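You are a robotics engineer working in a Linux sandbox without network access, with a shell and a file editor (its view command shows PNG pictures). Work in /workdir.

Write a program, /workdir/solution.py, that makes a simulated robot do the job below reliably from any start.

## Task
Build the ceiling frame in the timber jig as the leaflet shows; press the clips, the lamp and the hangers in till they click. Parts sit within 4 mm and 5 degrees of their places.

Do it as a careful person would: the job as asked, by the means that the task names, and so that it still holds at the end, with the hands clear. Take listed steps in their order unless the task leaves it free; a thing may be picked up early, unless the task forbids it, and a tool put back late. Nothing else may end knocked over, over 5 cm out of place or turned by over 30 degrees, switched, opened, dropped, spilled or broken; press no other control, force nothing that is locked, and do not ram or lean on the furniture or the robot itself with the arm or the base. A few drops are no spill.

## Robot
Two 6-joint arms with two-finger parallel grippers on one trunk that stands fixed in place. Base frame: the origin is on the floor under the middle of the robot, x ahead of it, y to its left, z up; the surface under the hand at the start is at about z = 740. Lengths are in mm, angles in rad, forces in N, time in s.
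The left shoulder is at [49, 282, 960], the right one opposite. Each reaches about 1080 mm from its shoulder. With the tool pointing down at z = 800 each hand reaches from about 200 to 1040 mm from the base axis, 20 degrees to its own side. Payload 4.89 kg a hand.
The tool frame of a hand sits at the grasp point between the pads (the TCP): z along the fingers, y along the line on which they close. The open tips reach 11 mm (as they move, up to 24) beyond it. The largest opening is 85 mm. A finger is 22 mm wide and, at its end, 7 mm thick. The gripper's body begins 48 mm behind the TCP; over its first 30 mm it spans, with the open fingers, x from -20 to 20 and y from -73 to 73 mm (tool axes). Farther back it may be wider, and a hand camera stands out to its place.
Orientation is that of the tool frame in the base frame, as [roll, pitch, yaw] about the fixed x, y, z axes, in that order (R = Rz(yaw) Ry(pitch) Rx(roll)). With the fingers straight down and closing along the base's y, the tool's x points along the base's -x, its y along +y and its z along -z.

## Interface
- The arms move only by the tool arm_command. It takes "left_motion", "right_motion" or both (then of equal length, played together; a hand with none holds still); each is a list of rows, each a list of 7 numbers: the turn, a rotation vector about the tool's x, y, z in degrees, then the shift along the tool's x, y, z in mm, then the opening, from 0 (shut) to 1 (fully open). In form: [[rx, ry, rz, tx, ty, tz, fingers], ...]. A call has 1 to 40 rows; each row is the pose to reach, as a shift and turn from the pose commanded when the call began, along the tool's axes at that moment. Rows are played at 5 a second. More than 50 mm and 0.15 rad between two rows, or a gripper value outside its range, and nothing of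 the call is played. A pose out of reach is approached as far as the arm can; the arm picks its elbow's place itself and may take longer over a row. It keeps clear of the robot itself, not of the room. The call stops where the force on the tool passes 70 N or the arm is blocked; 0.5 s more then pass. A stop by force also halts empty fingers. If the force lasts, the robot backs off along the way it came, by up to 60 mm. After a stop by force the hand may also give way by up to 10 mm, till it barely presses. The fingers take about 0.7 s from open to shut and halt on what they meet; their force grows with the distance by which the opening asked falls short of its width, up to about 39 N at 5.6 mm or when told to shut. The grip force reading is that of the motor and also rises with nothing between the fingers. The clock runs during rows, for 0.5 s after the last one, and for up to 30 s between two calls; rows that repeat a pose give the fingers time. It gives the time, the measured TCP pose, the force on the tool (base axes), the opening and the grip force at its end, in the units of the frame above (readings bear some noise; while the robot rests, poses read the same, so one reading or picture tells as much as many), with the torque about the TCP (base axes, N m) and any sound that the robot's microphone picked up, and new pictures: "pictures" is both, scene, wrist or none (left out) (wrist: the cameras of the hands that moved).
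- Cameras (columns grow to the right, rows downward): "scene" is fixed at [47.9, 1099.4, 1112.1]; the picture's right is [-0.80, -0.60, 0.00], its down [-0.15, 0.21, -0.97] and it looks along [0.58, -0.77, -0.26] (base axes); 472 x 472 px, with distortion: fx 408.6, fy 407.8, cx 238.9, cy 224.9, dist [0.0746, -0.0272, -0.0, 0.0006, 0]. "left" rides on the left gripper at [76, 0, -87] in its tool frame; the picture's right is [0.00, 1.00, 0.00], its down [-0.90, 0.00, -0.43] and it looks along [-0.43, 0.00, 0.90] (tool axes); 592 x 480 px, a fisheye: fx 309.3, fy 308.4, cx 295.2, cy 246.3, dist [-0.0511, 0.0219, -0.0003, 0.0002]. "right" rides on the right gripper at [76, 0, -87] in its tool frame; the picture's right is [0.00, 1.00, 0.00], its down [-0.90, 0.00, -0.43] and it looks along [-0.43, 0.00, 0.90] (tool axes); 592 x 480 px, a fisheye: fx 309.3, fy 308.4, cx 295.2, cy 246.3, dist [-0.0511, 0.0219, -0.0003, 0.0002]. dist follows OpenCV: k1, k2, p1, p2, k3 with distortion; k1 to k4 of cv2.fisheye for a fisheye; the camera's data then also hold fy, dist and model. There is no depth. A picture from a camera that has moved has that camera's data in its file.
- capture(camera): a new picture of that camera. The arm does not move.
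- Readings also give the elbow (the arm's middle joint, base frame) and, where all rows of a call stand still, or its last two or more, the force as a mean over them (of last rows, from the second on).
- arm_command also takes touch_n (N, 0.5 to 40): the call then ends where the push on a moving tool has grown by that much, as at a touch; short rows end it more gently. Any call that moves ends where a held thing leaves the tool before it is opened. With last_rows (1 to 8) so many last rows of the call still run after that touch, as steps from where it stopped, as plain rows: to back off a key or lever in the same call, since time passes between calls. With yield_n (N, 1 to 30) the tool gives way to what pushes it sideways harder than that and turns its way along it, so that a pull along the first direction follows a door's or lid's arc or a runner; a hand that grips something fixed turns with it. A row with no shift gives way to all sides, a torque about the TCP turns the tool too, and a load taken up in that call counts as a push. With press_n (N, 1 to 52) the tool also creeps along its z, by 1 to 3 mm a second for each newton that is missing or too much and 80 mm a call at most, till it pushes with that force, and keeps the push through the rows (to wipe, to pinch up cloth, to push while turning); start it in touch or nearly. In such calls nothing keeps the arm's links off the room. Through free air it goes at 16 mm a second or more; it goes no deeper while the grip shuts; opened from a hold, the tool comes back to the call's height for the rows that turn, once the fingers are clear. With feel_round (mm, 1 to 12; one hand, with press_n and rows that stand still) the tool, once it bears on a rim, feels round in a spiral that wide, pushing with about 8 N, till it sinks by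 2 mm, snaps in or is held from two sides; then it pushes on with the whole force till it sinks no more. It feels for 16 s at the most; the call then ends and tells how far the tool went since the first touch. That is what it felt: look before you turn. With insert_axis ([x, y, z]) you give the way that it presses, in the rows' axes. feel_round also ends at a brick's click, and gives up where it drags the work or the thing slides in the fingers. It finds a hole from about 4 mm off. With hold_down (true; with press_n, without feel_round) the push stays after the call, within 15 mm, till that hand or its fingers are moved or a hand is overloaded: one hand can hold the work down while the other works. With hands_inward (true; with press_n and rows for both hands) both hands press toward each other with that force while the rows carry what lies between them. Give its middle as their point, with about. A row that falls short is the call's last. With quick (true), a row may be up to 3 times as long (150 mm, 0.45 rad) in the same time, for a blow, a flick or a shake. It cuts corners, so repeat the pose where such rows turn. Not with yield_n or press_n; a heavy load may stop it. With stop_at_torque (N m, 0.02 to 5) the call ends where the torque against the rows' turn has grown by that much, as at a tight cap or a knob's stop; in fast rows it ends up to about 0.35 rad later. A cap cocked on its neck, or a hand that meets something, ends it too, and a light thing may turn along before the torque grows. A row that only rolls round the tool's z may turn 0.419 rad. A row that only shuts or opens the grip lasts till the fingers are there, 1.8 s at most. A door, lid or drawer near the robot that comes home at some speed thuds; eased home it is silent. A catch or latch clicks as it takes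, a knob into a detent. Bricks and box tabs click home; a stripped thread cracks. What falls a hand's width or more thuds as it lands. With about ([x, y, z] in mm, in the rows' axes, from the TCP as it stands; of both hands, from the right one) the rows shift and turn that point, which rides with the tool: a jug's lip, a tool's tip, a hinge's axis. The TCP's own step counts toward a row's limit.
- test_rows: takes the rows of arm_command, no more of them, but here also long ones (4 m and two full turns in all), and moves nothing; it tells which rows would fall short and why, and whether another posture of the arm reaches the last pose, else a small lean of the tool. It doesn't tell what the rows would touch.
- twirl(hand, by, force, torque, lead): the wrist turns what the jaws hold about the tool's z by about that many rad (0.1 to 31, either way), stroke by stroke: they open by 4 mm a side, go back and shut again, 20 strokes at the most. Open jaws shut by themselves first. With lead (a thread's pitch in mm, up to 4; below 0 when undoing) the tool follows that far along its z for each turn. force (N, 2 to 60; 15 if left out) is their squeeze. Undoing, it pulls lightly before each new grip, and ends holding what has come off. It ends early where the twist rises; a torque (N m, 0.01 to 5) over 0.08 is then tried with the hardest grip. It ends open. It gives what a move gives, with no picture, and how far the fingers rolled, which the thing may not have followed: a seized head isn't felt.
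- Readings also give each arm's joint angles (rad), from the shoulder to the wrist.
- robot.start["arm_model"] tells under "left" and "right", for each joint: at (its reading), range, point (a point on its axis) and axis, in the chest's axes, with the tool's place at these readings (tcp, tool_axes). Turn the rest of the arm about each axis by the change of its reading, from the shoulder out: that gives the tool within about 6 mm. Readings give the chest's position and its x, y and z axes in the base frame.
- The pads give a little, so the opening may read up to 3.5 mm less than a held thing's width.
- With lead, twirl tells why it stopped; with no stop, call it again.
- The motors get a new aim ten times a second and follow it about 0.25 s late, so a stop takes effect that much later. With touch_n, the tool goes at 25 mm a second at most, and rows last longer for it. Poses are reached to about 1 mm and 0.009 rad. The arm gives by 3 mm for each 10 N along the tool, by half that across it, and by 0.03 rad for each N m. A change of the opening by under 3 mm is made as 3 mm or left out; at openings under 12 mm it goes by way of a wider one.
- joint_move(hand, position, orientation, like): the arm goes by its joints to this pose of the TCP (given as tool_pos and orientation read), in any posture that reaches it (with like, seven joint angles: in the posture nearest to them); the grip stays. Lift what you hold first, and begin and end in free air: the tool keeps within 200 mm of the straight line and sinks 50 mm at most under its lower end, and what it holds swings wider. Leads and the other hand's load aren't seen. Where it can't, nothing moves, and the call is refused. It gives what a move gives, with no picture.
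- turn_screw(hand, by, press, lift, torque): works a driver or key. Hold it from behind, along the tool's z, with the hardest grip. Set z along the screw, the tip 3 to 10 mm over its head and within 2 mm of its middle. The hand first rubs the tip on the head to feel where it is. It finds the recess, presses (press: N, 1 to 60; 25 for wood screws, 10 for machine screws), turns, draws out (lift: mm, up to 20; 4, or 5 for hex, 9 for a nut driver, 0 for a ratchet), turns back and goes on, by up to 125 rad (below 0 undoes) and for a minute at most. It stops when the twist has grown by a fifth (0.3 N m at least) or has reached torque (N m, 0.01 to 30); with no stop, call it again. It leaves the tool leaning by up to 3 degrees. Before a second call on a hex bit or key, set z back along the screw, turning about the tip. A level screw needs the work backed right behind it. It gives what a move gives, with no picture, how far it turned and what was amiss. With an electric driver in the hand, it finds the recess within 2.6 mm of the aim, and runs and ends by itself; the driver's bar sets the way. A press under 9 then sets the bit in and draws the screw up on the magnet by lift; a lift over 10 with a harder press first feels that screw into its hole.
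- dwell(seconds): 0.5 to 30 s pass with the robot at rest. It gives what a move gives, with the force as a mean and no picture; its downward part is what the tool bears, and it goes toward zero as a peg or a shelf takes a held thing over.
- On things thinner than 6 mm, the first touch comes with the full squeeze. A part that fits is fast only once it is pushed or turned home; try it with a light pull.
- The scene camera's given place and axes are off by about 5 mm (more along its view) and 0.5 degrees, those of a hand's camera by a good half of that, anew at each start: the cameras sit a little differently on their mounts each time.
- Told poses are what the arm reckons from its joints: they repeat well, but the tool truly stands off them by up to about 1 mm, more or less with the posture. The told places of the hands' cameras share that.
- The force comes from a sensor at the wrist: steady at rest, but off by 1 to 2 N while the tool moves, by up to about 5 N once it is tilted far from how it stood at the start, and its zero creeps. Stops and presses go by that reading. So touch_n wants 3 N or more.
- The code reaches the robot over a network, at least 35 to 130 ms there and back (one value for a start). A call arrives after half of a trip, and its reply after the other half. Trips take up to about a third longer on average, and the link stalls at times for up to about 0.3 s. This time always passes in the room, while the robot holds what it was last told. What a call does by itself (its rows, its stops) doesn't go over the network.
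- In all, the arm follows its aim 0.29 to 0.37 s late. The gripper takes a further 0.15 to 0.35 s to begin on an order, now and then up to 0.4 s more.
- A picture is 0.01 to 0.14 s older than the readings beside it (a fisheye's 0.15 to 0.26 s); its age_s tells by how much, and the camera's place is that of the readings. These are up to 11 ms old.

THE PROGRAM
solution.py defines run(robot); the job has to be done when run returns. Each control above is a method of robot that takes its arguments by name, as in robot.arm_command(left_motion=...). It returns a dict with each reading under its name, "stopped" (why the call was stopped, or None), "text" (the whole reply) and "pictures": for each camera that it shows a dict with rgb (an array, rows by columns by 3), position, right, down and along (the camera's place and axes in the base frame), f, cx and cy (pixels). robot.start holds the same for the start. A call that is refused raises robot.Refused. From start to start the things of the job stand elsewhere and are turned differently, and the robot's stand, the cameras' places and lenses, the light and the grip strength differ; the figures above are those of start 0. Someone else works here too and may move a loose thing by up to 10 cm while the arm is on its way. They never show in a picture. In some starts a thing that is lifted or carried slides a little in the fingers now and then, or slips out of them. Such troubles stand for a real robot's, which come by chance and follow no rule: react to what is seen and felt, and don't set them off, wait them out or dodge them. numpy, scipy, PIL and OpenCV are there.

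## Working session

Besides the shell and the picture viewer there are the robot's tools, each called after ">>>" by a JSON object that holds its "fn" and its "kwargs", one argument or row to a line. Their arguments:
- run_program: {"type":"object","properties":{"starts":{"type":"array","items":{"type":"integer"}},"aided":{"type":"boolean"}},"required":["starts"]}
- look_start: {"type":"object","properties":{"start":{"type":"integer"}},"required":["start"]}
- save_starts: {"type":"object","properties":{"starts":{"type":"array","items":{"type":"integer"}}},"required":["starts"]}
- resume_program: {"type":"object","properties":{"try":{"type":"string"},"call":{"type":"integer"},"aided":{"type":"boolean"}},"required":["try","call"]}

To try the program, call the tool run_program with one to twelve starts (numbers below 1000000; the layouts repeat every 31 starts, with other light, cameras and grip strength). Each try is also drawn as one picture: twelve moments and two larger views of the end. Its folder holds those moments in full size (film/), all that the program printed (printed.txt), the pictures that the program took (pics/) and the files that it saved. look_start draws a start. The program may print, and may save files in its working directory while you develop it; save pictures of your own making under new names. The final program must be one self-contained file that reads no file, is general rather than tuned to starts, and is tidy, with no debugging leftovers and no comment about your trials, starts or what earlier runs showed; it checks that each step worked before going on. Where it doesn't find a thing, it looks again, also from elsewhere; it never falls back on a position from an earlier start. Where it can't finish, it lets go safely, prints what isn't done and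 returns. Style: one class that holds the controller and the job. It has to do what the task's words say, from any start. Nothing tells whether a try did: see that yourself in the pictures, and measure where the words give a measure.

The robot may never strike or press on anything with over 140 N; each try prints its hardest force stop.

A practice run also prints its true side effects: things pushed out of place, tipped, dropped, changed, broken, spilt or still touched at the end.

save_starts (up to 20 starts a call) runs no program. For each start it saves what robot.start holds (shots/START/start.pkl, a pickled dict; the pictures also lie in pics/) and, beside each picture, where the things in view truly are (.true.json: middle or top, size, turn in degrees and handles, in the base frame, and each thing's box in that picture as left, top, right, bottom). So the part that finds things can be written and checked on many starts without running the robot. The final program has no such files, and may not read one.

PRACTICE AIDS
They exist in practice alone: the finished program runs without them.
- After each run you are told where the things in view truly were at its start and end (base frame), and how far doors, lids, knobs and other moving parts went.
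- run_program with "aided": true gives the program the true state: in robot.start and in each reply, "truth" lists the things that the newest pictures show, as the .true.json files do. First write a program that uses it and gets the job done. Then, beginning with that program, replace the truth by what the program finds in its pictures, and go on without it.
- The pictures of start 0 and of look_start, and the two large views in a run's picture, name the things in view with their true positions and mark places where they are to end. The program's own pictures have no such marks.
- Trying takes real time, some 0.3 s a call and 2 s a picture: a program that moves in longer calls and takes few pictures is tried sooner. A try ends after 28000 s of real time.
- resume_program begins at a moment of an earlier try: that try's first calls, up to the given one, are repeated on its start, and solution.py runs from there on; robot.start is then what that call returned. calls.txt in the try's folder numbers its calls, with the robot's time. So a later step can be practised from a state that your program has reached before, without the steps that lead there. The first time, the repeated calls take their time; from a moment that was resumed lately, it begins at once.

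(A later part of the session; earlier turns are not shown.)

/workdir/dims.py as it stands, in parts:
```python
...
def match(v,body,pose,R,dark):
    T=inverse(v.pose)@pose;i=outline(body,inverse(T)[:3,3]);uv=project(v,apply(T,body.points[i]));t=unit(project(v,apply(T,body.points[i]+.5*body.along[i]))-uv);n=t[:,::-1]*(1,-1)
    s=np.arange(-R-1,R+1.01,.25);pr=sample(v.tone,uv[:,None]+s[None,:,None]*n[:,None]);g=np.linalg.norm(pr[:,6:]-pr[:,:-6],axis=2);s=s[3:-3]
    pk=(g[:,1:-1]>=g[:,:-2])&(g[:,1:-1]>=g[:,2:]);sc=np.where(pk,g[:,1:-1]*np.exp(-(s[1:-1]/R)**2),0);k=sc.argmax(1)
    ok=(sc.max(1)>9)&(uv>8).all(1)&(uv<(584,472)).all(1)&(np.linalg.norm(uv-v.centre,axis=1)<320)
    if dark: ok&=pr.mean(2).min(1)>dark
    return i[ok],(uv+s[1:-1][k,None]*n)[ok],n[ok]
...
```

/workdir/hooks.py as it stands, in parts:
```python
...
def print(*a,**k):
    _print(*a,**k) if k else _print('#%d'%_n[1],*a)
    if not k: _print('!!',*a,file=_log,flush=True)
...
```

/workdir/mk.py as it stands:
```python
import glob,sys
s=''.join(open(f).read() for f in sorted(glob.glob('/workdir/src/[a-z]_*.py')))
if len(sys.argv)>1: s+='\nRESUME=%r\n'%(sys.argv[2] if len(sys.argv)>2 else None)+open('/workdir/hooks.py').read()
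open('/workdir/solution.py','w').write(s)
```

```bash
cd /workdir && cat > lg.py <<'E'
import sys,re,glob
f=glob.glob(f'/workdir/runs/{sys.argv[1]}*/log.txt')[0];a,b=int(sys.argv[2]),int(sys.argv[3]);n=0;brief=len(sys.argv)>4
for l in open(f):
    m=re.match(r'\s+#(\d+)',l)
    if m: n=int(m[1])
    if a<=n<=b and not(brief and m and 'pic' not in l and 'row' not in l and 'heard' not in l):
        l=re.sub(r'\s+',' ',l).replace("{'touch_n': ",'T').replace('}','').replace('[ ','[').replace(' ]',']').replace('-0. ','0 ').replace('0. ','0 ').replace(' (left hand)','').replace(' (right hand)','').replace("{'heard': ",'')
        print(l.strip()[:170])
E
python lg.py 012_start4 24 150 | grep -v survey | cut -c1-125
```

```text
#24 t66 l 5 T6 [822.2 426. 763.9] F [-0.1 -0.6 0.6] w 85.1
#25 t68 l 1 [822.3 425.9 764.2] F [0.3 -0.9 0.2] w 59.9
#26 t69 l 2 [822. 425.9 813.9] F [-0.3 -0.3 -1.5] w 59.9
#27 pic 9
fit long c [-5.9 0.4 -1.2 1. 0.1 -0.] e0.78 c0.93 sh0.39
#28 t75 l 23 [904.3 94.9 812.8] F [0 -0.5 -1.3] w 59.9
#29 pic 10
fit long c [-4. -0.4 0.2 0.3 0.1 -0.1] e0.71 c0.88 sh0.38
fit jig [0.1 1.5 1.4 0 0.1 0.] e0.82 c0.79 sh0.24
#30 t77 l 1 [904.6 92.5 804.9] F [0.5 -0.3 -1.2] w 59.9
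#31 t78 l 3 T6 [905.6 93. 793.1] F [0.3 0 -1.5] w 59.9
#32 t80 l 8 T6 [906.3 92.4 783.6] F [-0.2 -0.7 0.] w 59.9 row 7: touch
* touch [1.3 -0.2 7.1]
#33 t82 l 5 T13 [905.8 92.3 783.1] F [-0.2 0 1.4] w 59.9 row 5: touch
* touch [0.8 -0.3 6.6]
#34 t83 l 4 [904.5 92.7 800.] F [0.1 -0.7 -1.6] w 59.9
#35 t85 l 3 [904.8 91.4 812.8] F [0.1 -0.5 -1.5] w 59.9
#36 pic 11
fit long c [-0.6 -0.2 -0.3 0.6 2.8 -0.1] e0.69 c0.86 sh0.38
fit long c [0.2 0 -0.1 0.2 -0.1 0.] e0.68 c0.86 sh0.38
fit long c [-2.8 -0.1 -0.6 1.3 -0.1 -0.1] e0.67 c0.88 sh0.39
fit long c [2.7 0 0.5 0.4 -0.2 -0.] e0.71 c0.87 sh0.39
fit long c [-5.1 0 -11.8 -0.9 0 -0.] e0.69 c0.83 sh0.39
fit long c [4.4 1.2 -4.8 1.7 13.8 -1.] e0.52 c0.81 sh0.35
fit long c [2.8 0 -0.3 0.3 -18.1 -0.1] e0.69 c0.86 sh0.38
fit long c [0.8 -0.4 -4.9 -0.3 9. 1.2] e0.27 c0.83 sh0.43
fit long c [-4.7 -0.9 -4.7 0.2 -18.7 1.9] e0.20 c0.64 sh0.43
!! long channel: no free way; looking again
#37 t92 l 24 [801.3 426.7 813.5] F [0.4 -0.5 -1.6] w 59.9
#38 t93 l 2 [802.5 426.2 781.3] F [1. -1. -1.8] w 59.9
#39 t95 l 7 T4 [802.6 427. 764.8] F [0.8 -0.4 1.2] w 59.9 row 7: touch
#40 t97 l 1 [802.5 426.8 764.8] F [-0.1 -0.5 0.8] w 70.3
#41 t98 l 2 [802. 424. 819.3] F [0.1 -0.6 -0.2] w 70.3
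#42 t100 l 8 [822. 426. 930.] F [0.6 -0.5 -0.2] w 85.1
#43 pic 12
#44 t104 l 12 [823.1 426. 930.3] F [0 -0.2 0.4] w 85.1
#45 pic 13
relocated [802. 426.6 753.5] [0 0 1.]
== long channel [70 0.] direct left cost 3.0 from [797.8 321.7 753.5] to [905.2 101. 752.] tilt 0,0
#46 t108 l 8 [797.8 322.2 818.8] F [0.5 -0.3 0.2] w 85.1
#47 pic 14
fit long c [1.8 -0.5 0 0 0 0.] e1.00 c1.00 sh0.83
#48 t110 l 1 [799.9 320.8 808.5] F [0.4 -0.7 0.7] w 85.1
#49 t112 l 5 T6 [799.7 320.5 764.6] F [0.1 -0.4 0.3] w 85.1
#50 t115 l 1 [799.6 320.7 764.8] F [-0.4 0.3 1.4] w 59.9
#51 t116 l 2 [799.8 321. 815.1] F [0.1 -0.6 -0.6] w 49.2 row 2: the held thing left the tool
!! long channel: the lift was stopped; looking again
#52 t118 l 3 [799.8 321. 814.7] F [0 -0.2 0.] w 0.0
#53 t119 l 1 [799.9 321. 814.7] F [0.1 -0.4 -0.2] w 10.0
#54 t120 l 2 [799.6 321. 854.3] F [0.6 -0.5 -0.7] w 10.0
#55 t123 l 8 [799.8 321.1 930.5] F [0.6 -0.3 0.] w 85.1
#56 pic 15
#57 t126 l 12 [799.8 321. 930.4] F [0.2 0.1 -0.2] w 85.1
#58 pic 16
relocated [797.4 316.9 753.5] [0 0 1.]
== long channel [70 0.] direct left cost 3.1 from [802. 426.6 753.5] to [905.2 101. 752.] tilt 0,0
#59 t131 l 9 [801. 427.2 818.6] F [0.1 -0.7 0.1] w 85.1
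#60 pic 17
fit long c [-1.9 -0.5 0 0 0 -0.1] e1.00 c1.01 sh0.83
#61 t133 l 1 [804.1 426.7 809.3] F [0.3 -0.4 0.2] w 85.1
#62 t135 l 5 T6 [803.8 427.8 764.3] F [-0.1 -0.4 0.3] w 85.1
#63 t137 l 1 [803.8 427.8 764.7] F [0.8 -0.7 0.] w 59.9
#64 t138 l 2 [803.6 427.7 814.5] F [0.3 0.2 -1.5] w 59.9
#65 pic 18
fit long c [-3.8 0.9 -1.1 0.6 0.2 -0.1] e0.74 c0.88 sh0.40
#66 t144 l 23 [905.9 97. 813.4] F [0 -0.7 -1.6] w 59.9
#67 pic 19
fit long c [-1.1 -0.8 5. 0.6 -0.2 0.] e0.74 c0.90 sh0.44
fit jig [0.2 1.5 1.2 -0.1 0.1 0.] e0.79 c0.76 sh0.24
#68 t146 l 1 [904.7 97.3 809.7] F [0.3 0.5 -1.5] w 59.9
#69 t147 l 3 T6 [905. 97.4 798.7] F [0.4 -0.2 -1.8] w 59.9
#70 t149 l 8 T6 [906.2 97.2 788.6] F [-1.5 0.9 1.6] w 59.9 row 7: touch
* touch [1.2 -0.2 6.8]
#71 t151 l 4 T13 [905.8 97.2 788.3] F [0.1 -0.2 0.3] w 59.9 row 4: touch
* touch [0.8 -0.2 6.5]
#72 t152 l 4 [904.6 97.4 805.1] F [0.2 -0.4 -2.1] w 59.9
#73 t154 l 3 [904.9 95.4 818.8] F [0 -0.3 -2.2] w 59.9
#74 pic 20
fit long c [6.9 -0.2 -0.8 1.2 2.1 0.1] e0.70 c0.90 sh0.43
fit long c [-2.4 -0.1 0 2.3 0.4 -0.2] e0.75 c0.95 sh0.42
fit long c [2.7 -0.1 -0.7 2.2 0.4 -0.2] e0.79 c0.93 sh0.43
fit long c [6.3 -0.1 0.1 2.1 0.4 -0.2] e0.81 c0.92 sh0.43
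fit long c [-8.1 0.3 -11.8 1.5 0.3 -0.1] e0.70 c0.93 sh0.43
fit long c [0.2 1.2 -4.3 1.5 11.9 -1.7] e0.47 c0.88 sh0.39
fit long c [-9.1 0 0.4 0.2 -17.9 -0.1] e0.68 c0.91 sh0.42
fit long c [-4.3 -0.1 6.9 0.8 -6.6 -4.1] e0.29 c0.86 sh0.56
fit long c [-1.2 0.1 -2.5 1.4 -17.5 4.3] e0.24 c0.77 sh0.55
!! long channel: no room for the hand with this hold; looking again
#75 t161 l 24 [800.5 427.9 816.1] F [0.5 -0.8 -1.2] w 59.9
#76 t162 l 2 [799.7 427.1 786.5] F [-0.1 -0.9 0.9] w 49.2 row 2: the held thing left the tool
#77 t163 l 7 T4 [799.6 426.9 786.4] F [0.3 -0.4 -0.5] w 5.9 row 3: touch
#78 t165 l 1 [799.5 426.9 786.4] F [0.2 -0.2 0.1] w 15.9
#79 t166 l 2 [800.1 424.2 826.3] F [-0.1 -0.3 -0.1] w 15.9
#80 t168 l 8 [804.1 426.6 929.7] F [0.2 -0.7 -0.2] w 85.1
#81 pic 21
#82 t172 l 12 [804.2 426.5 930.1] F [0.5 -0.3 -0.2] w 85.1
#83 pic 22
relocated [801. 455.4 753.5] [0 0 1.]
== long channel [70 0.] direct left cost 3.6 from [797.4 316.9 753.5] to [905.2 101. 752.] tilt 0,0
#84 t177 l 8 [796.8 316.5 823.] F [0.1 -0.2 0.1] w 85.1
#85 pic 23
fit long c [1.6 -0.3 0 0 0 0.1] e1.00 c1.00 sh0.86
#86 t178 l 1 [799.3 316.9 812.9] F [0.2 -0.6 -0.2] w 85.1
#87 t181 l 5 T6 [798.8 316.3 768.7] F [0.7 -0.2 0.4] w 85.1
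#88 t183 l 1 [799. 316.3 768.9] F [0.5 -0.7 -0.2] w 59.9
#89 t184 l 2 [798.5 316.5 818.3] F [0 -0.8 -1.5] w 59.9
#90 pic 24
fit long c [2.6 0 -1.2 0.8 0.1 -0.] e0.77 c0.91 sh0.44
#91 t189 l 16 [904.8 98.4 816.8] F [0.4 -0.1 -1.2] w 59.9
#92 pic 25
fit long c [-2.5 -1.7 0.1 -0.2 0.1 -0.1] e0.73 c0.69 sh0.44
fit jig [-1.8 -1.9 1.1 0.1 -0.1 0.1] e0.81 c0.79 sh0.22
#93 t190 l 1 [904.6 99.4 809.2] F [0.2 -0.6 -1.7] w 59.9
#94 t192 l 3 T6 [905.3 98.2 797.9] F [0.5 -0.2 -1.1] w 59.9
#95 t194 l 8 T6 [905. 99.2 780.9] F [0.8 -0.4 0.6] w 59.9 row 8: touch
* touch [0.1 0.3 0.]
#96 t196 l 1 [905. 99.2 780.9] F [0.5 -0.3 0.4] w 70.3
#97 t197 l 2 [903.9 98.6 835.7] F [-0.4 -0.3 0.] w 70.3
#98 t198 l 2 [903.7 98.6 835.9] F [0 -0.5 -0.2] w 70.3
#99 pic 26
fit jig [-1.9 -1.9 1. 0.1 -0.1 0.] e0.75 c0.60 sh0.53
fit long c [-0.7 -0.2 0 0 0 0.3] e0.98 c0.98 sh0.84
* seated [-0.7 -0.2 0 0 0 0.3] 0.98
== long channel [-70 0.] direct left cost 3.5 from [801. 455.4 753.5] to [765.2 100.6 752.] tilt 0,0
#100 t202 l 14 [816.5 455.4 818.4] F [-0.2 -0.9 0.2] w 84.4
#101 pic 27
fit long c [-1.9 -0.2 0 0 0 -0.2] e1.00 c1.01 sh0.82
#102 t204 l 1 [817.9 455. 808.4] F [0.4 -0.2 0.6] w 84.4
#103 t206 l 5 T6 [817.7 454.8 764.6] F [0.3 -0.4 0.3] w 84.4
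#104 t208 l 1 [817.7 454.7 764.7] F [0.9 -0.2 0.8] w 59.9
#105 t210 l 2 [817.8 454.7 814.3] F [0.6 -0.7 -1.8] w 59.9
#106 pic 28
fit long c [0.6 -0.4 -1.5 0.2 0.2 0.] e0.68 c0.89 sh0.39
fit long c [0 -0.1 0 0.5 0 -0.] e0.70 c0.88 sh0.39
fit long c [0.2 0 -0.1 0.1 0 -0.] e0.72 c0.89 sh0.40
fit long c [-6. -0.1 0.1 0.3 0 -0.] e0.70 c0.88 sh0.39
fit long c [8.8 0.1 -11.9 0.9 0 -0.] e0.73 c0.88 sh0.39
fit long c [-1.1 1.5 -5.6 0.6 10 -2.3] e0.59 c0.83 sh0.36
fit long c [-0.6 0.1 0 -0.9 -17.8 0.1] e0.62 c0.87 sh0.40
fit long c [5.3 -2.3 -5.9 1.2 0.1 -3.5] e0.27 c0.83 sh0.51
fit long c [-4.3 0.3 -3.8 1.6 -18.7 2.9] e0.21 c0.84 sh0.46
#107 t215 l 24 [768.7 148.4 840.] F [-0.2 -0.4 -0.2] w 14.8 row 20: the held thing left the tool
!! long channel: the part slipped out of the fingers; looking again
#108 t217 l 1 [768.6 148.6 840.] F [0.3 -0.3 0.] w 24.8
#109 t218 l 2 [769.4 148.6 879.8] F [0.2 0.1 -0.1] w 24.8
#110 t223 l 22 [765.9 124.3 929.6] F [0.5 -0.3 -0.7] w 85.1
#111 pic 29
#112 t227 l 12 [765.8 124.3 930.3] F [0.3 -0.4 0.2] w 85.1
#113 pic 30
#114 t232 l 16 [399.7 620 1059.5] F [0.6 -0.6 0.5] w 85.1
#115 t235 l 11 [519.5 250 1058.4] F [0.5 -0.5 0.2] w 85.1
#116 pic 31
#117 t238 l 9 [561.1 560 1060.4] F [0.2 -0.2 -0.1] w 85.1
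#118 pic 32
#119 t242 l 13 [790.8 560.5 1059.1] F [0.2 -0.1 0.4] w 85.1
#120 pic 33
#121 t249 l 30 [788. 230.8 1060.3] F [0.2 -0.6 -0.2] w 85.1
#122 pic 34
#123 t256 l 27 [401. 619.5 1060.9] F [0.3 -0.9 0.1] w 85.1
#124 t258 r 8 [519.9 -379.8 1059.7] F [0.7 -0.9 -0.6] w 85.1
#125 pic 35
#126 t261 r 9 [560.8 -79.9 1060.] F [0 -0.3 0.] w 85.1
#127 pic 36
#128 t265 r 13 [790 -101.3 1060.1] F [-0.1 0.1 -0.3] w 85.1
#129 pic 37
#130 t272 r 28 [790.7 -380.6 1059.1] F [0 -0.2 -0.4] w 85.1
#131 pic 38
#132 t276 r 13 [400 -619.3 1060.6] F [0.6 0.2 -0.4] w 85.1
relocated [765.8 124.4 830.4] [0 0 1.]
== long channel [-70 0.] None
#133 t290 l 11 [519.5 250.1 1061.1] F [0.5 -0.1 -0.2] w 85.1
#134 pic 39
#135 t293 l 9 [560.7 560.3 1060.4] F [0.4 -0.9 0.] w 85.1
#136 pic 40
#137 t296 l 13 [790.6 559.4 1060.5] F [-0.1 -0.5 -0.3] w 85.1
#138 pic 41
#139 t304 l 30 [789.1 229.9 1060.8] F [0.3 -0.1 -0.1] w 85.1
#140 pic 42
#141 t310 l 27 [401.2 620.6 1058.9] F [0.3 -0.8 0.] w 85.1
#142 t313 r 8 [519.7 -380.7 1060.9] F [-0.8 -0.7 -1.] w 85.1
#143 pic 43
#144 t316 r 9 [561.4 -79.8 1059.9] F [-0.1 -0.1 -0.4] w 85.1
#145 pic 44
#146 t320 r 13 [790.1 -101.2 1060.4] F [-0.4 -0.3 -0.6] w 85.1
#147 pic 45
#148 t326 r 28 [788.1 -380.5 1060.1] F [-0.3 0.6 -0.5] w 85.1
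#149 pic 46
#150 t330 r 13 [400.8 -620 1059.3] F [0.3 -0.2 -0.8] w 85.1
== long channel [-70 0.] None
!! Stopped: a long channel could not be seated. Not done: long channel, blue-ended channel, blue-ended channel, cross clip, c
```

```bash
cd /workdir; ls; wc -l src/*.py hooks.py mk.py; cat src/a_geom.py src/b_arm.py src/c_parts.py
```

```text
__pycache__
b_arm_dev.py
base.py
cal0.pkl
crop.py
dims.pkl
dims.py
dims2.py
dv.py
dv2.py
ed.py
exp.py
exp1.py
geo.py
hooks.py
lg.py
mk.py
mont.py
o1
o2
old_geom.py
pics
runs
sh.py
shots
solution.py
src
start0
summ.py
summ.txt
t1.py
t10.py
t11.py
t12.py
t13.py
t14.py
t15.py
t16.py
t17.py
t18.py
t19.py
t2.py
t20.py
t21.py
t22.py
t23.py
t24.py
t25.py
t3.py
t4.py
t5.py
t6.py
t7.py
t8.py
t9.py
v
  126 src/a_geom.py
   51 src/b_arm.py
  157 src/c_parts.py
  402 src/d_vision.py
  204 src/e_plan.py
  349 src/f_job.py
   57 hooks.py
    4 mk.py
 1350 total
import functools
import itertools
from types import SimpleNamespace as Record

import cv2
import numpy as np
from scipy import ndimage
from scipy.spatial import ConvexHull, cKDTree
from scipy.spatial.transform import Rotation

UP = np.array([0.0, 0.0, 1.0])


# ---------------------------------------------------------------- poses (4 x 4 matrices, mm and degrees)

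def shift(x=0.0, y=0.0, z=0.0):
    pose = np.eye(4)
    pose[:3, 3] = x, y, z
    return pose


def turn(axis, degrees):
    pose = np.eye(4)
    i, j = {"x": (1, 2), "y": (2, 0), "z": (0, 1)}[axis]
    c, s = np.cos(np.radians(degrees)), np.sin(np.radians(degrees))
    pose[i, i], pose[i, j], pose[j, i], pose[j, j] = c, -s, s, c
    return pose


def nudge(vector):
    """The pose of a shift and a rotation vector, given as six numbers."""
    pose = shift(*vector[:3])
    pose[:3, :3] = Rotation.from_rotvec(np.array(vector[3:], float), degrees=True).as_matrix()
    return pose


def as_nudge(pose):
    return np.r_[pose[:3, 3], Rotation.from_matrix(pose[:3, :3]).as_rotvec(degrees=True)]


def inverse(pose):
    result = np.eye(4)
    result[:3, :3] = pose[:3, :3].T
    result[:3, 3] = -pose[:3, 3] @ pose[:3, :3]
    return result


def apply(pose, points):
    return np.asarray(points, float) @ pose[:3, :3].T + pose[:3, 3]


def unit(vectors):
    return vectors / (np.linalg.norm(vectors, axis=-1, keepdims=True) + 1e-12)


def apart(a, b):
    """Distance and angle between two poses."""
    step = as_nudge(inverse(a) @ b)
    return np.linalg.norm(step[:3]), np.linalg.norm(step[3:])


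# ---------------------------------------------------------------- shapes made of convex pieces

def box(xs, ys, zs):
    return np.array(list(itertools.product(xs, ys, zs)), float)


def prism(axis, span, outline):
    """A convex outline drawn out along x, y or z."""
    return np.array([np.insert(np.array(p, float), "xyz".index(axis), s) for p in outline for s in span])


def barrel(rings, sides=20):
    """A body of revolution about z through (radius, height) rings."""
    angles = np.arange(sides) * 2 * np.pi / sides
    return np.array([(r * np.cos(a), r * np.sin(a), z) for r, z in rings for a in angles])


def hoop(inner, outer, zs, sides=20):
    """The convex segments of a ring about z."""
    angles = np.arange(sides + 1) * 2 * np.pi / sides
    return [np.array([(r * np.cos(a), r * np.sin(a), z) for r in (inner, outer) for a in angles[k:k + 2] for z in zs])
            for k in range(sides)]


def mirrored(corners, axes):
    signs = itertools.product(*[(1, -1) if a in axes else (1,) for a in "xyz"])
    return [corners * s for s in signs]


def shape(spacing=4.0, **pieces):
    """Face planes and edge samples of convex pieces, which are listed under their colours."""
    planes, colours, firsts, edges, corners = [], [], [], [], []
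    for colour, solids in pieces.items():
        for solid in solids:
            hull = ConvexHull(solid)
            faces = np.unique(hull.equations.round(6) + 0.0, axis=0)
            firsts.append(len(planes))
            planes.extend(faces)
            colours.extend([colour] * len(faces))
            corners.append(solid)
            on_face = np.abs(solid @ faces[:, :3].T + faces[:, 3]) < 1e-3
            for i, j in np.argwhere(np.triu(on_face.T.astype(int) @ on_face, 1) >= 2):
                a, b = solid[on_face[:, i] & on_face[:, j]][[0, -1]]
                length = np.linalg.norm(b - a)
                if length > 2.5:
                    count = int(np.ceil(length / spacing))
                    edges.extend(np.r_[a + (b - a) * (k + 0.5) / count, (b - a) / length, faces[i, :3], faces[j, :3]]
                                 for k in range(count))
    edges = np.array(edges)
    return Record(planes=np.array(planes), colours=np.array(colours), firsts=np.array(firsts), pieces=corners,
                  owners=np.searchsorted(firsts, range(len(planes)), "right") - 1, corners=np.vstack(corners),
                  points=edges[:, :3], along=edges[:, 3:6], sides=(edges[:, 6:9], edges[:, 9:]))


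def cast(body, origins, rays):
    """How far each ray runs till it meets the shape (inf if never), and the face that it meets."""
    normals = body.planes[:, :3].astype(np.float32)
    slope = rays.astype(np.float32) @ normals.T
    slope[slope == 0] = 1e-9
    reach = -(np.float32(origins) @ normals.T + np.float32(body.planes[:, 3])) / slope
    entries = np.where(slope < 0, reach, -np.inf)
    enter = np.maximum.reduceat(entries, body.firsts, axis=1)
    leave = np.minimum.reduceat(np.where(slope > 0, reach, np.inf), body.firsts, axis=1)
    depths = np.where((enter < leave) & (enter > 0), enter, np.inf)
    return depths.min(axis=1), np.where(body.owners == depths.argmin(axis=1)[:, None], entries, -np.inf).argmax(axis=1)


# ---------------------------------------------------------------- the arms

HANDS = ("left", "right")
DOWN = turn("y", 180)
MIRROR = np.diag([1.0, -1.0, 1.0, 1.0])
SHOULDER = np.array([60.0, 420.0, 960.0])
UPPER_ARM, FOREARM, SIDE_STEP, WRIST, TOOL = 425.0, 392.0, 134.0, 100.0, 242.0
JOINT_LOW = np.array([-2.9, -1.55, 0.16, -1.08, 0.35, -2.95])
JOINT_HIGH = np.array([2.9, 1.9, 2.55, 4.7, 2.8, 2.95])
FULL_OPENING = 85.0


def posture(hand, poses):
    """Joint angles, whether they are allowed, and the arm's skeleton for tool poses. The right arm mirrors the left."""
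    poses = np.reshape(poses, (-1, 4, 4))
    if hand == "right":
        poses = MIRROR @ poses @ MIRROR
    tool_x, tool_z = poses[:, :3, 0], poses[:, :3, 2]
    wrist = poses[:, :3, 3] - TOOL * tool_z - SHOULDER
    heading = np.arctan2(wrist[:, 1], wrist[:, 0]) + np.arcsin(np.minimum(SIDE_STEP / np.hypot(*wrist[:, :2].T), 1))
    ahead = np.stack([np.cos(heading), np.sin(heading), 0 * heading], axis=1)
    aside = np.cross(UP, ahead)
    pitch = np.arctan2(-(tool_z * ahead).sum(1), -tool_z[:, 2])
    link = np.cos(pitch)[:, None] * ahead - np.sin(pitch)[:, None] * UP
    knuckle = wrist - WRIST * link
    out, up = (knuckle * ahead).sum(1), knuckle[:, 2]
    bend = np.arccos(np.clip((out ** 2 + up ** 2 - UPPER_ARM ** 2 - FOREARM ** 2) / (2 * UPPER_ARM * FOREARM), -1, 1))
    lean = np.arctan2(out, up) - np.arctan2(FOREARM * np.sin(bend), UPPER_ARM + FOREARM * np.cos(bend))
    swing = np.arccos(np.clip(-(tool_z * aside).sum(1), -1, 1))
    roll = np.arctan2((tool_x * np.cross(tool_z, link)).sum(1), -(tool_x * link).sum(1))
    joints = np.stack([-heading, lean, bend, lean + bend - pitch, swing, roll], axis=1)
    elbow = UPPER_ARM * (np.sin(lean)[:, None] * ahead + np.cos(lean)[:, None] * UP)
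    forearm_end = knuckle + 127 * aside
    skeleton = [wrist, (wrist + knuckle) / 2, knuckle, knuckle + 63 * aside, forearm_end]
    skeleton += [forearm_end + (elbow - forearm_end) * s for s in np.linspace(1 / 6, 1, 6)]
    skeleton = (np.stack(skeleton, axis=1) + SHOULDER) * (1, 1 if hand == "left" else -1, 1)
    return joints, ((joints > JOINT_LOW) & (joints < JOINT_HIGH)).all(axis=1), skeleton


def tool_axes(hand, joints):
    """The tool's orientation at these joint angles."""
    heading, lean, bend, wrist, swing, roll = np.degrees(joints)
    pose = (turn("z", -heading) @ turn("y", lean + bend - wrist) @ turn("x", swing - 90) @ DOWN @ turn("z", -roll))
    return pose if hand == "left" else MIRROR @ pose @ MIRROR


def tip_reach(opening):
    """How far the fingertips stand beyond the TCP."""
    return np.sqrt(57.5 ** 2 - (opening / 2 - 5.7) ** 2) - 33.0


# ---------------------------------------------------------------- the gripper and the things of the job

TABLE = 740.0
BITE = 9.0  # a grasp's point lies this far behind the fingertips
AS_BUILT, UPSIDE_DOWN, ON_SIDE, ON_END = np.eye(4), turn("x", 180), turn("x", 90), turn("y", 90)


def gripper_pieces(opening):
    half, tip = opening / 2, tip_reach(opening)
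    finger = [box((-11, 11), (half, half + 7.5), (tip - 37.5, tip)),
              prism("x", (-13.5, 13.5), [(half + 7, tip - 12), (half + 11, tip - 14), (half + 31, tip - 49),
                                         (half + 28, tip - 57), (half + 2, tip - 50), (half + 2, tip - 38)]),
              prism("x", (-19.5, 19.5), [(half + 1, tip - 42), (half + 9, tip - 38), (half + 14, tip - 46),
                                         (20, -83), (6, -77)]),
              prism("x", (-19.5, 19.5), [(half + 32, tip - 51), (half + 17, tip - 51), (25, -95), (71, -95)])]
    return [piece for part in finger for piece in mirrored(part, "y")] + [box((-20, 20), (-30, 30), (-130, -52))]


@functools.cache
def hand_balls(opening):
    """Centres and radii of balls that cover the hand with its camera."""
    pieces = gripper_pieces(opening)
    points = np.vstack([shape(7, black=pieces[:4]).points, shape(16, black=pieces[4:]).points, *pieces])
    points = np.vstack([points, np.unique((points * (0, 1, 1)).round(1), axis=0)])
    wrist = [(0, 0, z, 43) for z in range(-112, -243, -26)]
    return np.vstack([np.c_[points, np.zeros(len(points))], wrist, [(-48, 0, -110, 26), (48, 0, -115, 24)],
                      [(82, y, -99, 23) for y in (-12, 12)]])


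def distances(sort, points):
    """A lower bound of the distance from points in its frame to the bulk of a thing; negative inside."""
    planes = np.float32(sort.bulk.planes)
    heights = np.float32(points) @ planes[:, :3].T + planes[:, 3]
    return np.maximum.reduceat(heights, sort.bulk.firsts, axis=-1).min(axis=-1)


def kind(name, body, bulk, rests, count=1, yaws=(0, 360), berth=0.0, twins=2, doubt=0):
    """A sort of thing. Rests: the ways in which it can lie, the usual one first. Berth: room that is left round it.

    Twins: how many turns about z leave it the same. Doubt: how far a first guess may be off along its length.
    """
    middle = (body.corners.min(axis=0) + body.corners.max(axis=0)) / 2
    rests = [rest @ shift(*-middle) for rest in rests]
    return Record(name=name, body=body, bulk=shape(10, black=bulk), middle=middle, count=count, berth=berth,
                  doubt=doubt, grasps=[],
                  rests=[shift(z=TABLE - apply(rest, body.corners)[:, 2].min()) @ rest for rest in rests],
                  twins=np.array([turn("z", 360 * k / twins) for k in range(twins)]), yaws=np.arange(*yaws, 7.5),
                  radius=np.linalg.norm(body.corners - middle, axis=1).max())


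def add_grasps(sort, width, headings, points, cost=0.0):
    """Grasps at these points that close along y turned by each heading, from all round that line."""
    hand = hand_balls(round(width + 2))
    for point, heading, tilt in itertools.product(points, headings, range(0, 360, 15)):
        pose = (shift(*point[:3]) @ turn("z", heading) @ turn("y", tilt) @ DOWN @ shift(z=BITE - tip_reach(width)))
        if (distances(sort, apply(pose, hand[:, :3])) - hand[:, 3]).min() > 0.4:
            sort.grasps.append(Record(pose=pose, width=width, cost=cost + point[3]))


def fingertips_kind():
    """The outline that the fully open fingertips show to the hand's camera."""
    near = [(11, y, z) for y, z in ((43.1, -27.3), (48.4, -27.3), (43, 5), (47.9, 5))]
    far = [(-11, y, z) for y, z in ((42.1, -27.3), (48.4, -27.3), (42.3, 10.6), (47.9, 10.6))]
    pieces = mirrored(np.array(near + far) + (0.25, 0, 0), "y")
    return kind("fingertips", shape(1.5, black=pieces), pieces, [])


def jig_kind():
    wood = [box((-136.3, 136.3), (-156.5, 156.5), (0, 11.7))]
    for across, along, middle, end, top in (("x", "y", 70, 141, 25), ("y", "x", 75, 121, 52)):
        def wall(face, back):
            return [(face, 11.7), (face, top - 6), (face + np.sign(back - face) * 3, top), (back, top), (back, 11.7)]
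        wood += mirrored(prism(across, (middle - 41, middle + 41), wall(end, end + 12)), "xy")
        for side in (1, -1):
            wood += mirrored(prism(along, (end - 17, end), wall(middle + side * 31, middle + side * 41)), "xy")
    return kind("jig", shape(5, wood=wood), wood, [AS_BUILT], yaws=(-90, 90))


def leaflet_kind():
    body = shape(12, paper=[prism("x", (-210, 210), [(-96, 0), (-93, 0), (30, 264), (27, 265)])],
                 unseen=[box((-210, 210), (-93, 96), (0, 2)), prism("x", (-120, 120), [(-91, 2), (96, 2), (30, 260)])])
    return kind("leaflet", body, [body.corners], [AS_BUILT], yaws=(-135, -44), berth=8.0, doubt=242)


def channel_kind(name, half, paint):
    def length(*xs):
        return ([box(xs, (-29.6, 29.6), (0, 0.6))] + mirrored(box(xs, (29, 29.6), (0.6, 26.4)), "y")
                + mirrored(box(xs, (24, 29.6), (26.4, 27)), "y"))
    ends = length(-half, paint - half) + length(half - paint, half) if paint else []
    sort = kind(name, shape(4.5, steel=length(paint - half, half - paint), blue=ends),
                [box((-half, half), (-30, 30), (0, 27))], [AS_BUILT, UPSIDE_DOWN, ON_SIDE], 2, doubt=22)
    add_grasps(sort, 60, (0, 180), [(x, 0, z, (x / 35) ** 2 + (z - 14) / 8)
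                                    for x in (-60, -35, -15, 0, 15, 35, 60) for z in (14, 18)])
    return sort


def clip_kind():
    leg = prism("x", (32, 32.7), [(side * y, z) for side in (1, -1) for y, z in ((23, 11.1), (23, 5.3), (18.6, 0))])
    body = shape(3, yellow=[box((-32.7, 32.7), (-27, 27), (39, 39.7))] + mirrored(leg, "x")
                 + mirrored(box((32, 32.7), (-27, 27), (11.1, 39)), "x"))
    sort = kind("cross clip", body, [box((-33.1, 33.1), (-27, 27), (0, 40))],
                [AS_BUILT, UPSIDE_DOWN, ON_SIDE, ON_END], 4)
    add_grasps(sort, 66.2, (90, 270), [(0, 0, 27, 0), (0, 0, 31, 0.4), (0, 15, 27, 2.5), (0, -15, 27, 2.5)])
    add_grasps(sort, 54, (0, 180), [(x, 0, 32, 9) for x in (-26, 0, 26)])
    return sort


def bracket_kind():
    body = shape(3, white=[box((-40.2, 40.2), (-50, 50), (10, 11))] + hoop(23.3, 27.7, (11, 25.5), 24)
                 + mirrored(box((-36, 36), (47.5, 49.5), (0, 10)), "y"))
    sort = kind("lamp bracket", body, [box((-40, 40), (-50, 50), (0, 12)), barrel([(27, 12), (27, 26)], 12)],
                [AS_BUILT, UPSIDE_DOWN])
    add_grasps(sort, 54.4, range(0, 360, 15), [(0, 0, 23.5, 0), (0, 0, 27.5, 1)])
    return sort


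def lamp_kind():
    can = [(19.4, 0), (22.8, 3.3), (22.8, 35.6)]
    flange, fins = [(26.7, 35.6), (26.7, 39.6)], [(21.5, 39.6), (21.5, 69.3)]
    sort = kind("spot lamp", shape(3, steel=[barrel(can, 24)], black=[barrel(flange, 24), barrel(fins, 24)]),
                [barrel(rings, 12) for rings in (can[::2], flange, fins)],
                [turn("y", 83), turn("y", 99), AS_BUILT, UPSIDE_DOWN], twins=24)
    add_grasps(sort, 44, range(0, 360, 30), [(0, 0, 56, 0)])
    return sort


def hanger_kind():
    foot = prism("x", (-16, 16), [(side * y, z) for side in (1, -1) for y, z in ((19.2, 0), (23, 7.2), (23, 14))])
    plate = box((-16, 16), (-28, 28), (14, 16.2))
    cage = mirrored(box((-15, 15), (14.6, 16.1), (16.2, 50.4)), "y") + [box((-15, 15), (-16.1, 16.1), (50.4, 52.6))]
    ring = apply(shift(z=110.6) @ turn("x", 90), barrel([(9.4, -1.3), (9.4, 1.3)], 14))
    body = shape(3, black=[foot], green=[box((-14.7, 14.7), (-14.6, 14.6), (16.2, 50.4))],
                 unseen=[plate, barrel([(2, 52.6), (2, 101.5)], 14), ring] + cage)
    bulk = [np.vstack([foot, plate]), box((-15, 15), (-16, 16), (16.2, 53)), box((-4, 4), (-4, 4), (53, 102)),
            box((-10, 10), (-4, 4), (101, 121))]
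    sort = kind("ceiling hanger", body, bulk, [ON_END, AS_BUILT, turn("x", 104), turn("x", 72)], 2)
    add_grasps(sort, 32, (0, 180), [(0, 0, 35, 0), (4, 0, 35, 0.2), (-4, 0, 35, 0.2), (4, 0, 42, 1), (-4, 0, 42, 1)])
    add_grasps(sort, 30, (90, 270), [(0, 0, 35, 0.5), (0, 0, 42, 1)])
    return sort


JIG, LEAFLET, CLIP, BRACKET = jig_kind(), leaflet_kind(), clip_kind(), bracket_kind()
LONG, BLUE = channel_kind("long channel", 140.5, 0), channel_kind("blue-ended channel", 120.5, 20.3)
LAMP, HANGER, FINGERTIPS = lamp_kind(), hanger_kind(), fingertips_kind()
SORTS = (JIG, LEAFLET, BLUE, LONG, CLIP, BRACKET, HANGER, LAMP)  # the most distinct first
ACROSS = turn("z", 90)

# The leaflet's steps: each part's places in the jig, how far it sinks in, and whether it clicks home.
STEPS = [Record(kind=LONG, places=[shift(x, 0, 12) @ ACROSS for x in (70, -70)], entry=14, clicks=False),
         Record(kind=BLUE, places=[shift(0, y, 39) for y in (75, -75)], entry=14, clicks=False),
         Record(kind=CLIP, places=[shift(x, y, 27.8) @ ACROSS for x in (70, -70) for y in (75, -75)],
                entry=39, clicks=True),
         Record(kind=BRACKET, places=[shift(z=29.8) @ ACROSS], entry=39, clicks=False),
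         Record(kind=LAMP, places=[shift(z=20)], entry=48, clicks=True),
         Record(kind=HANGER, places=[shift(0, y, 52.3) for y in (75, -75)], entry=16, clicks=True)]
```

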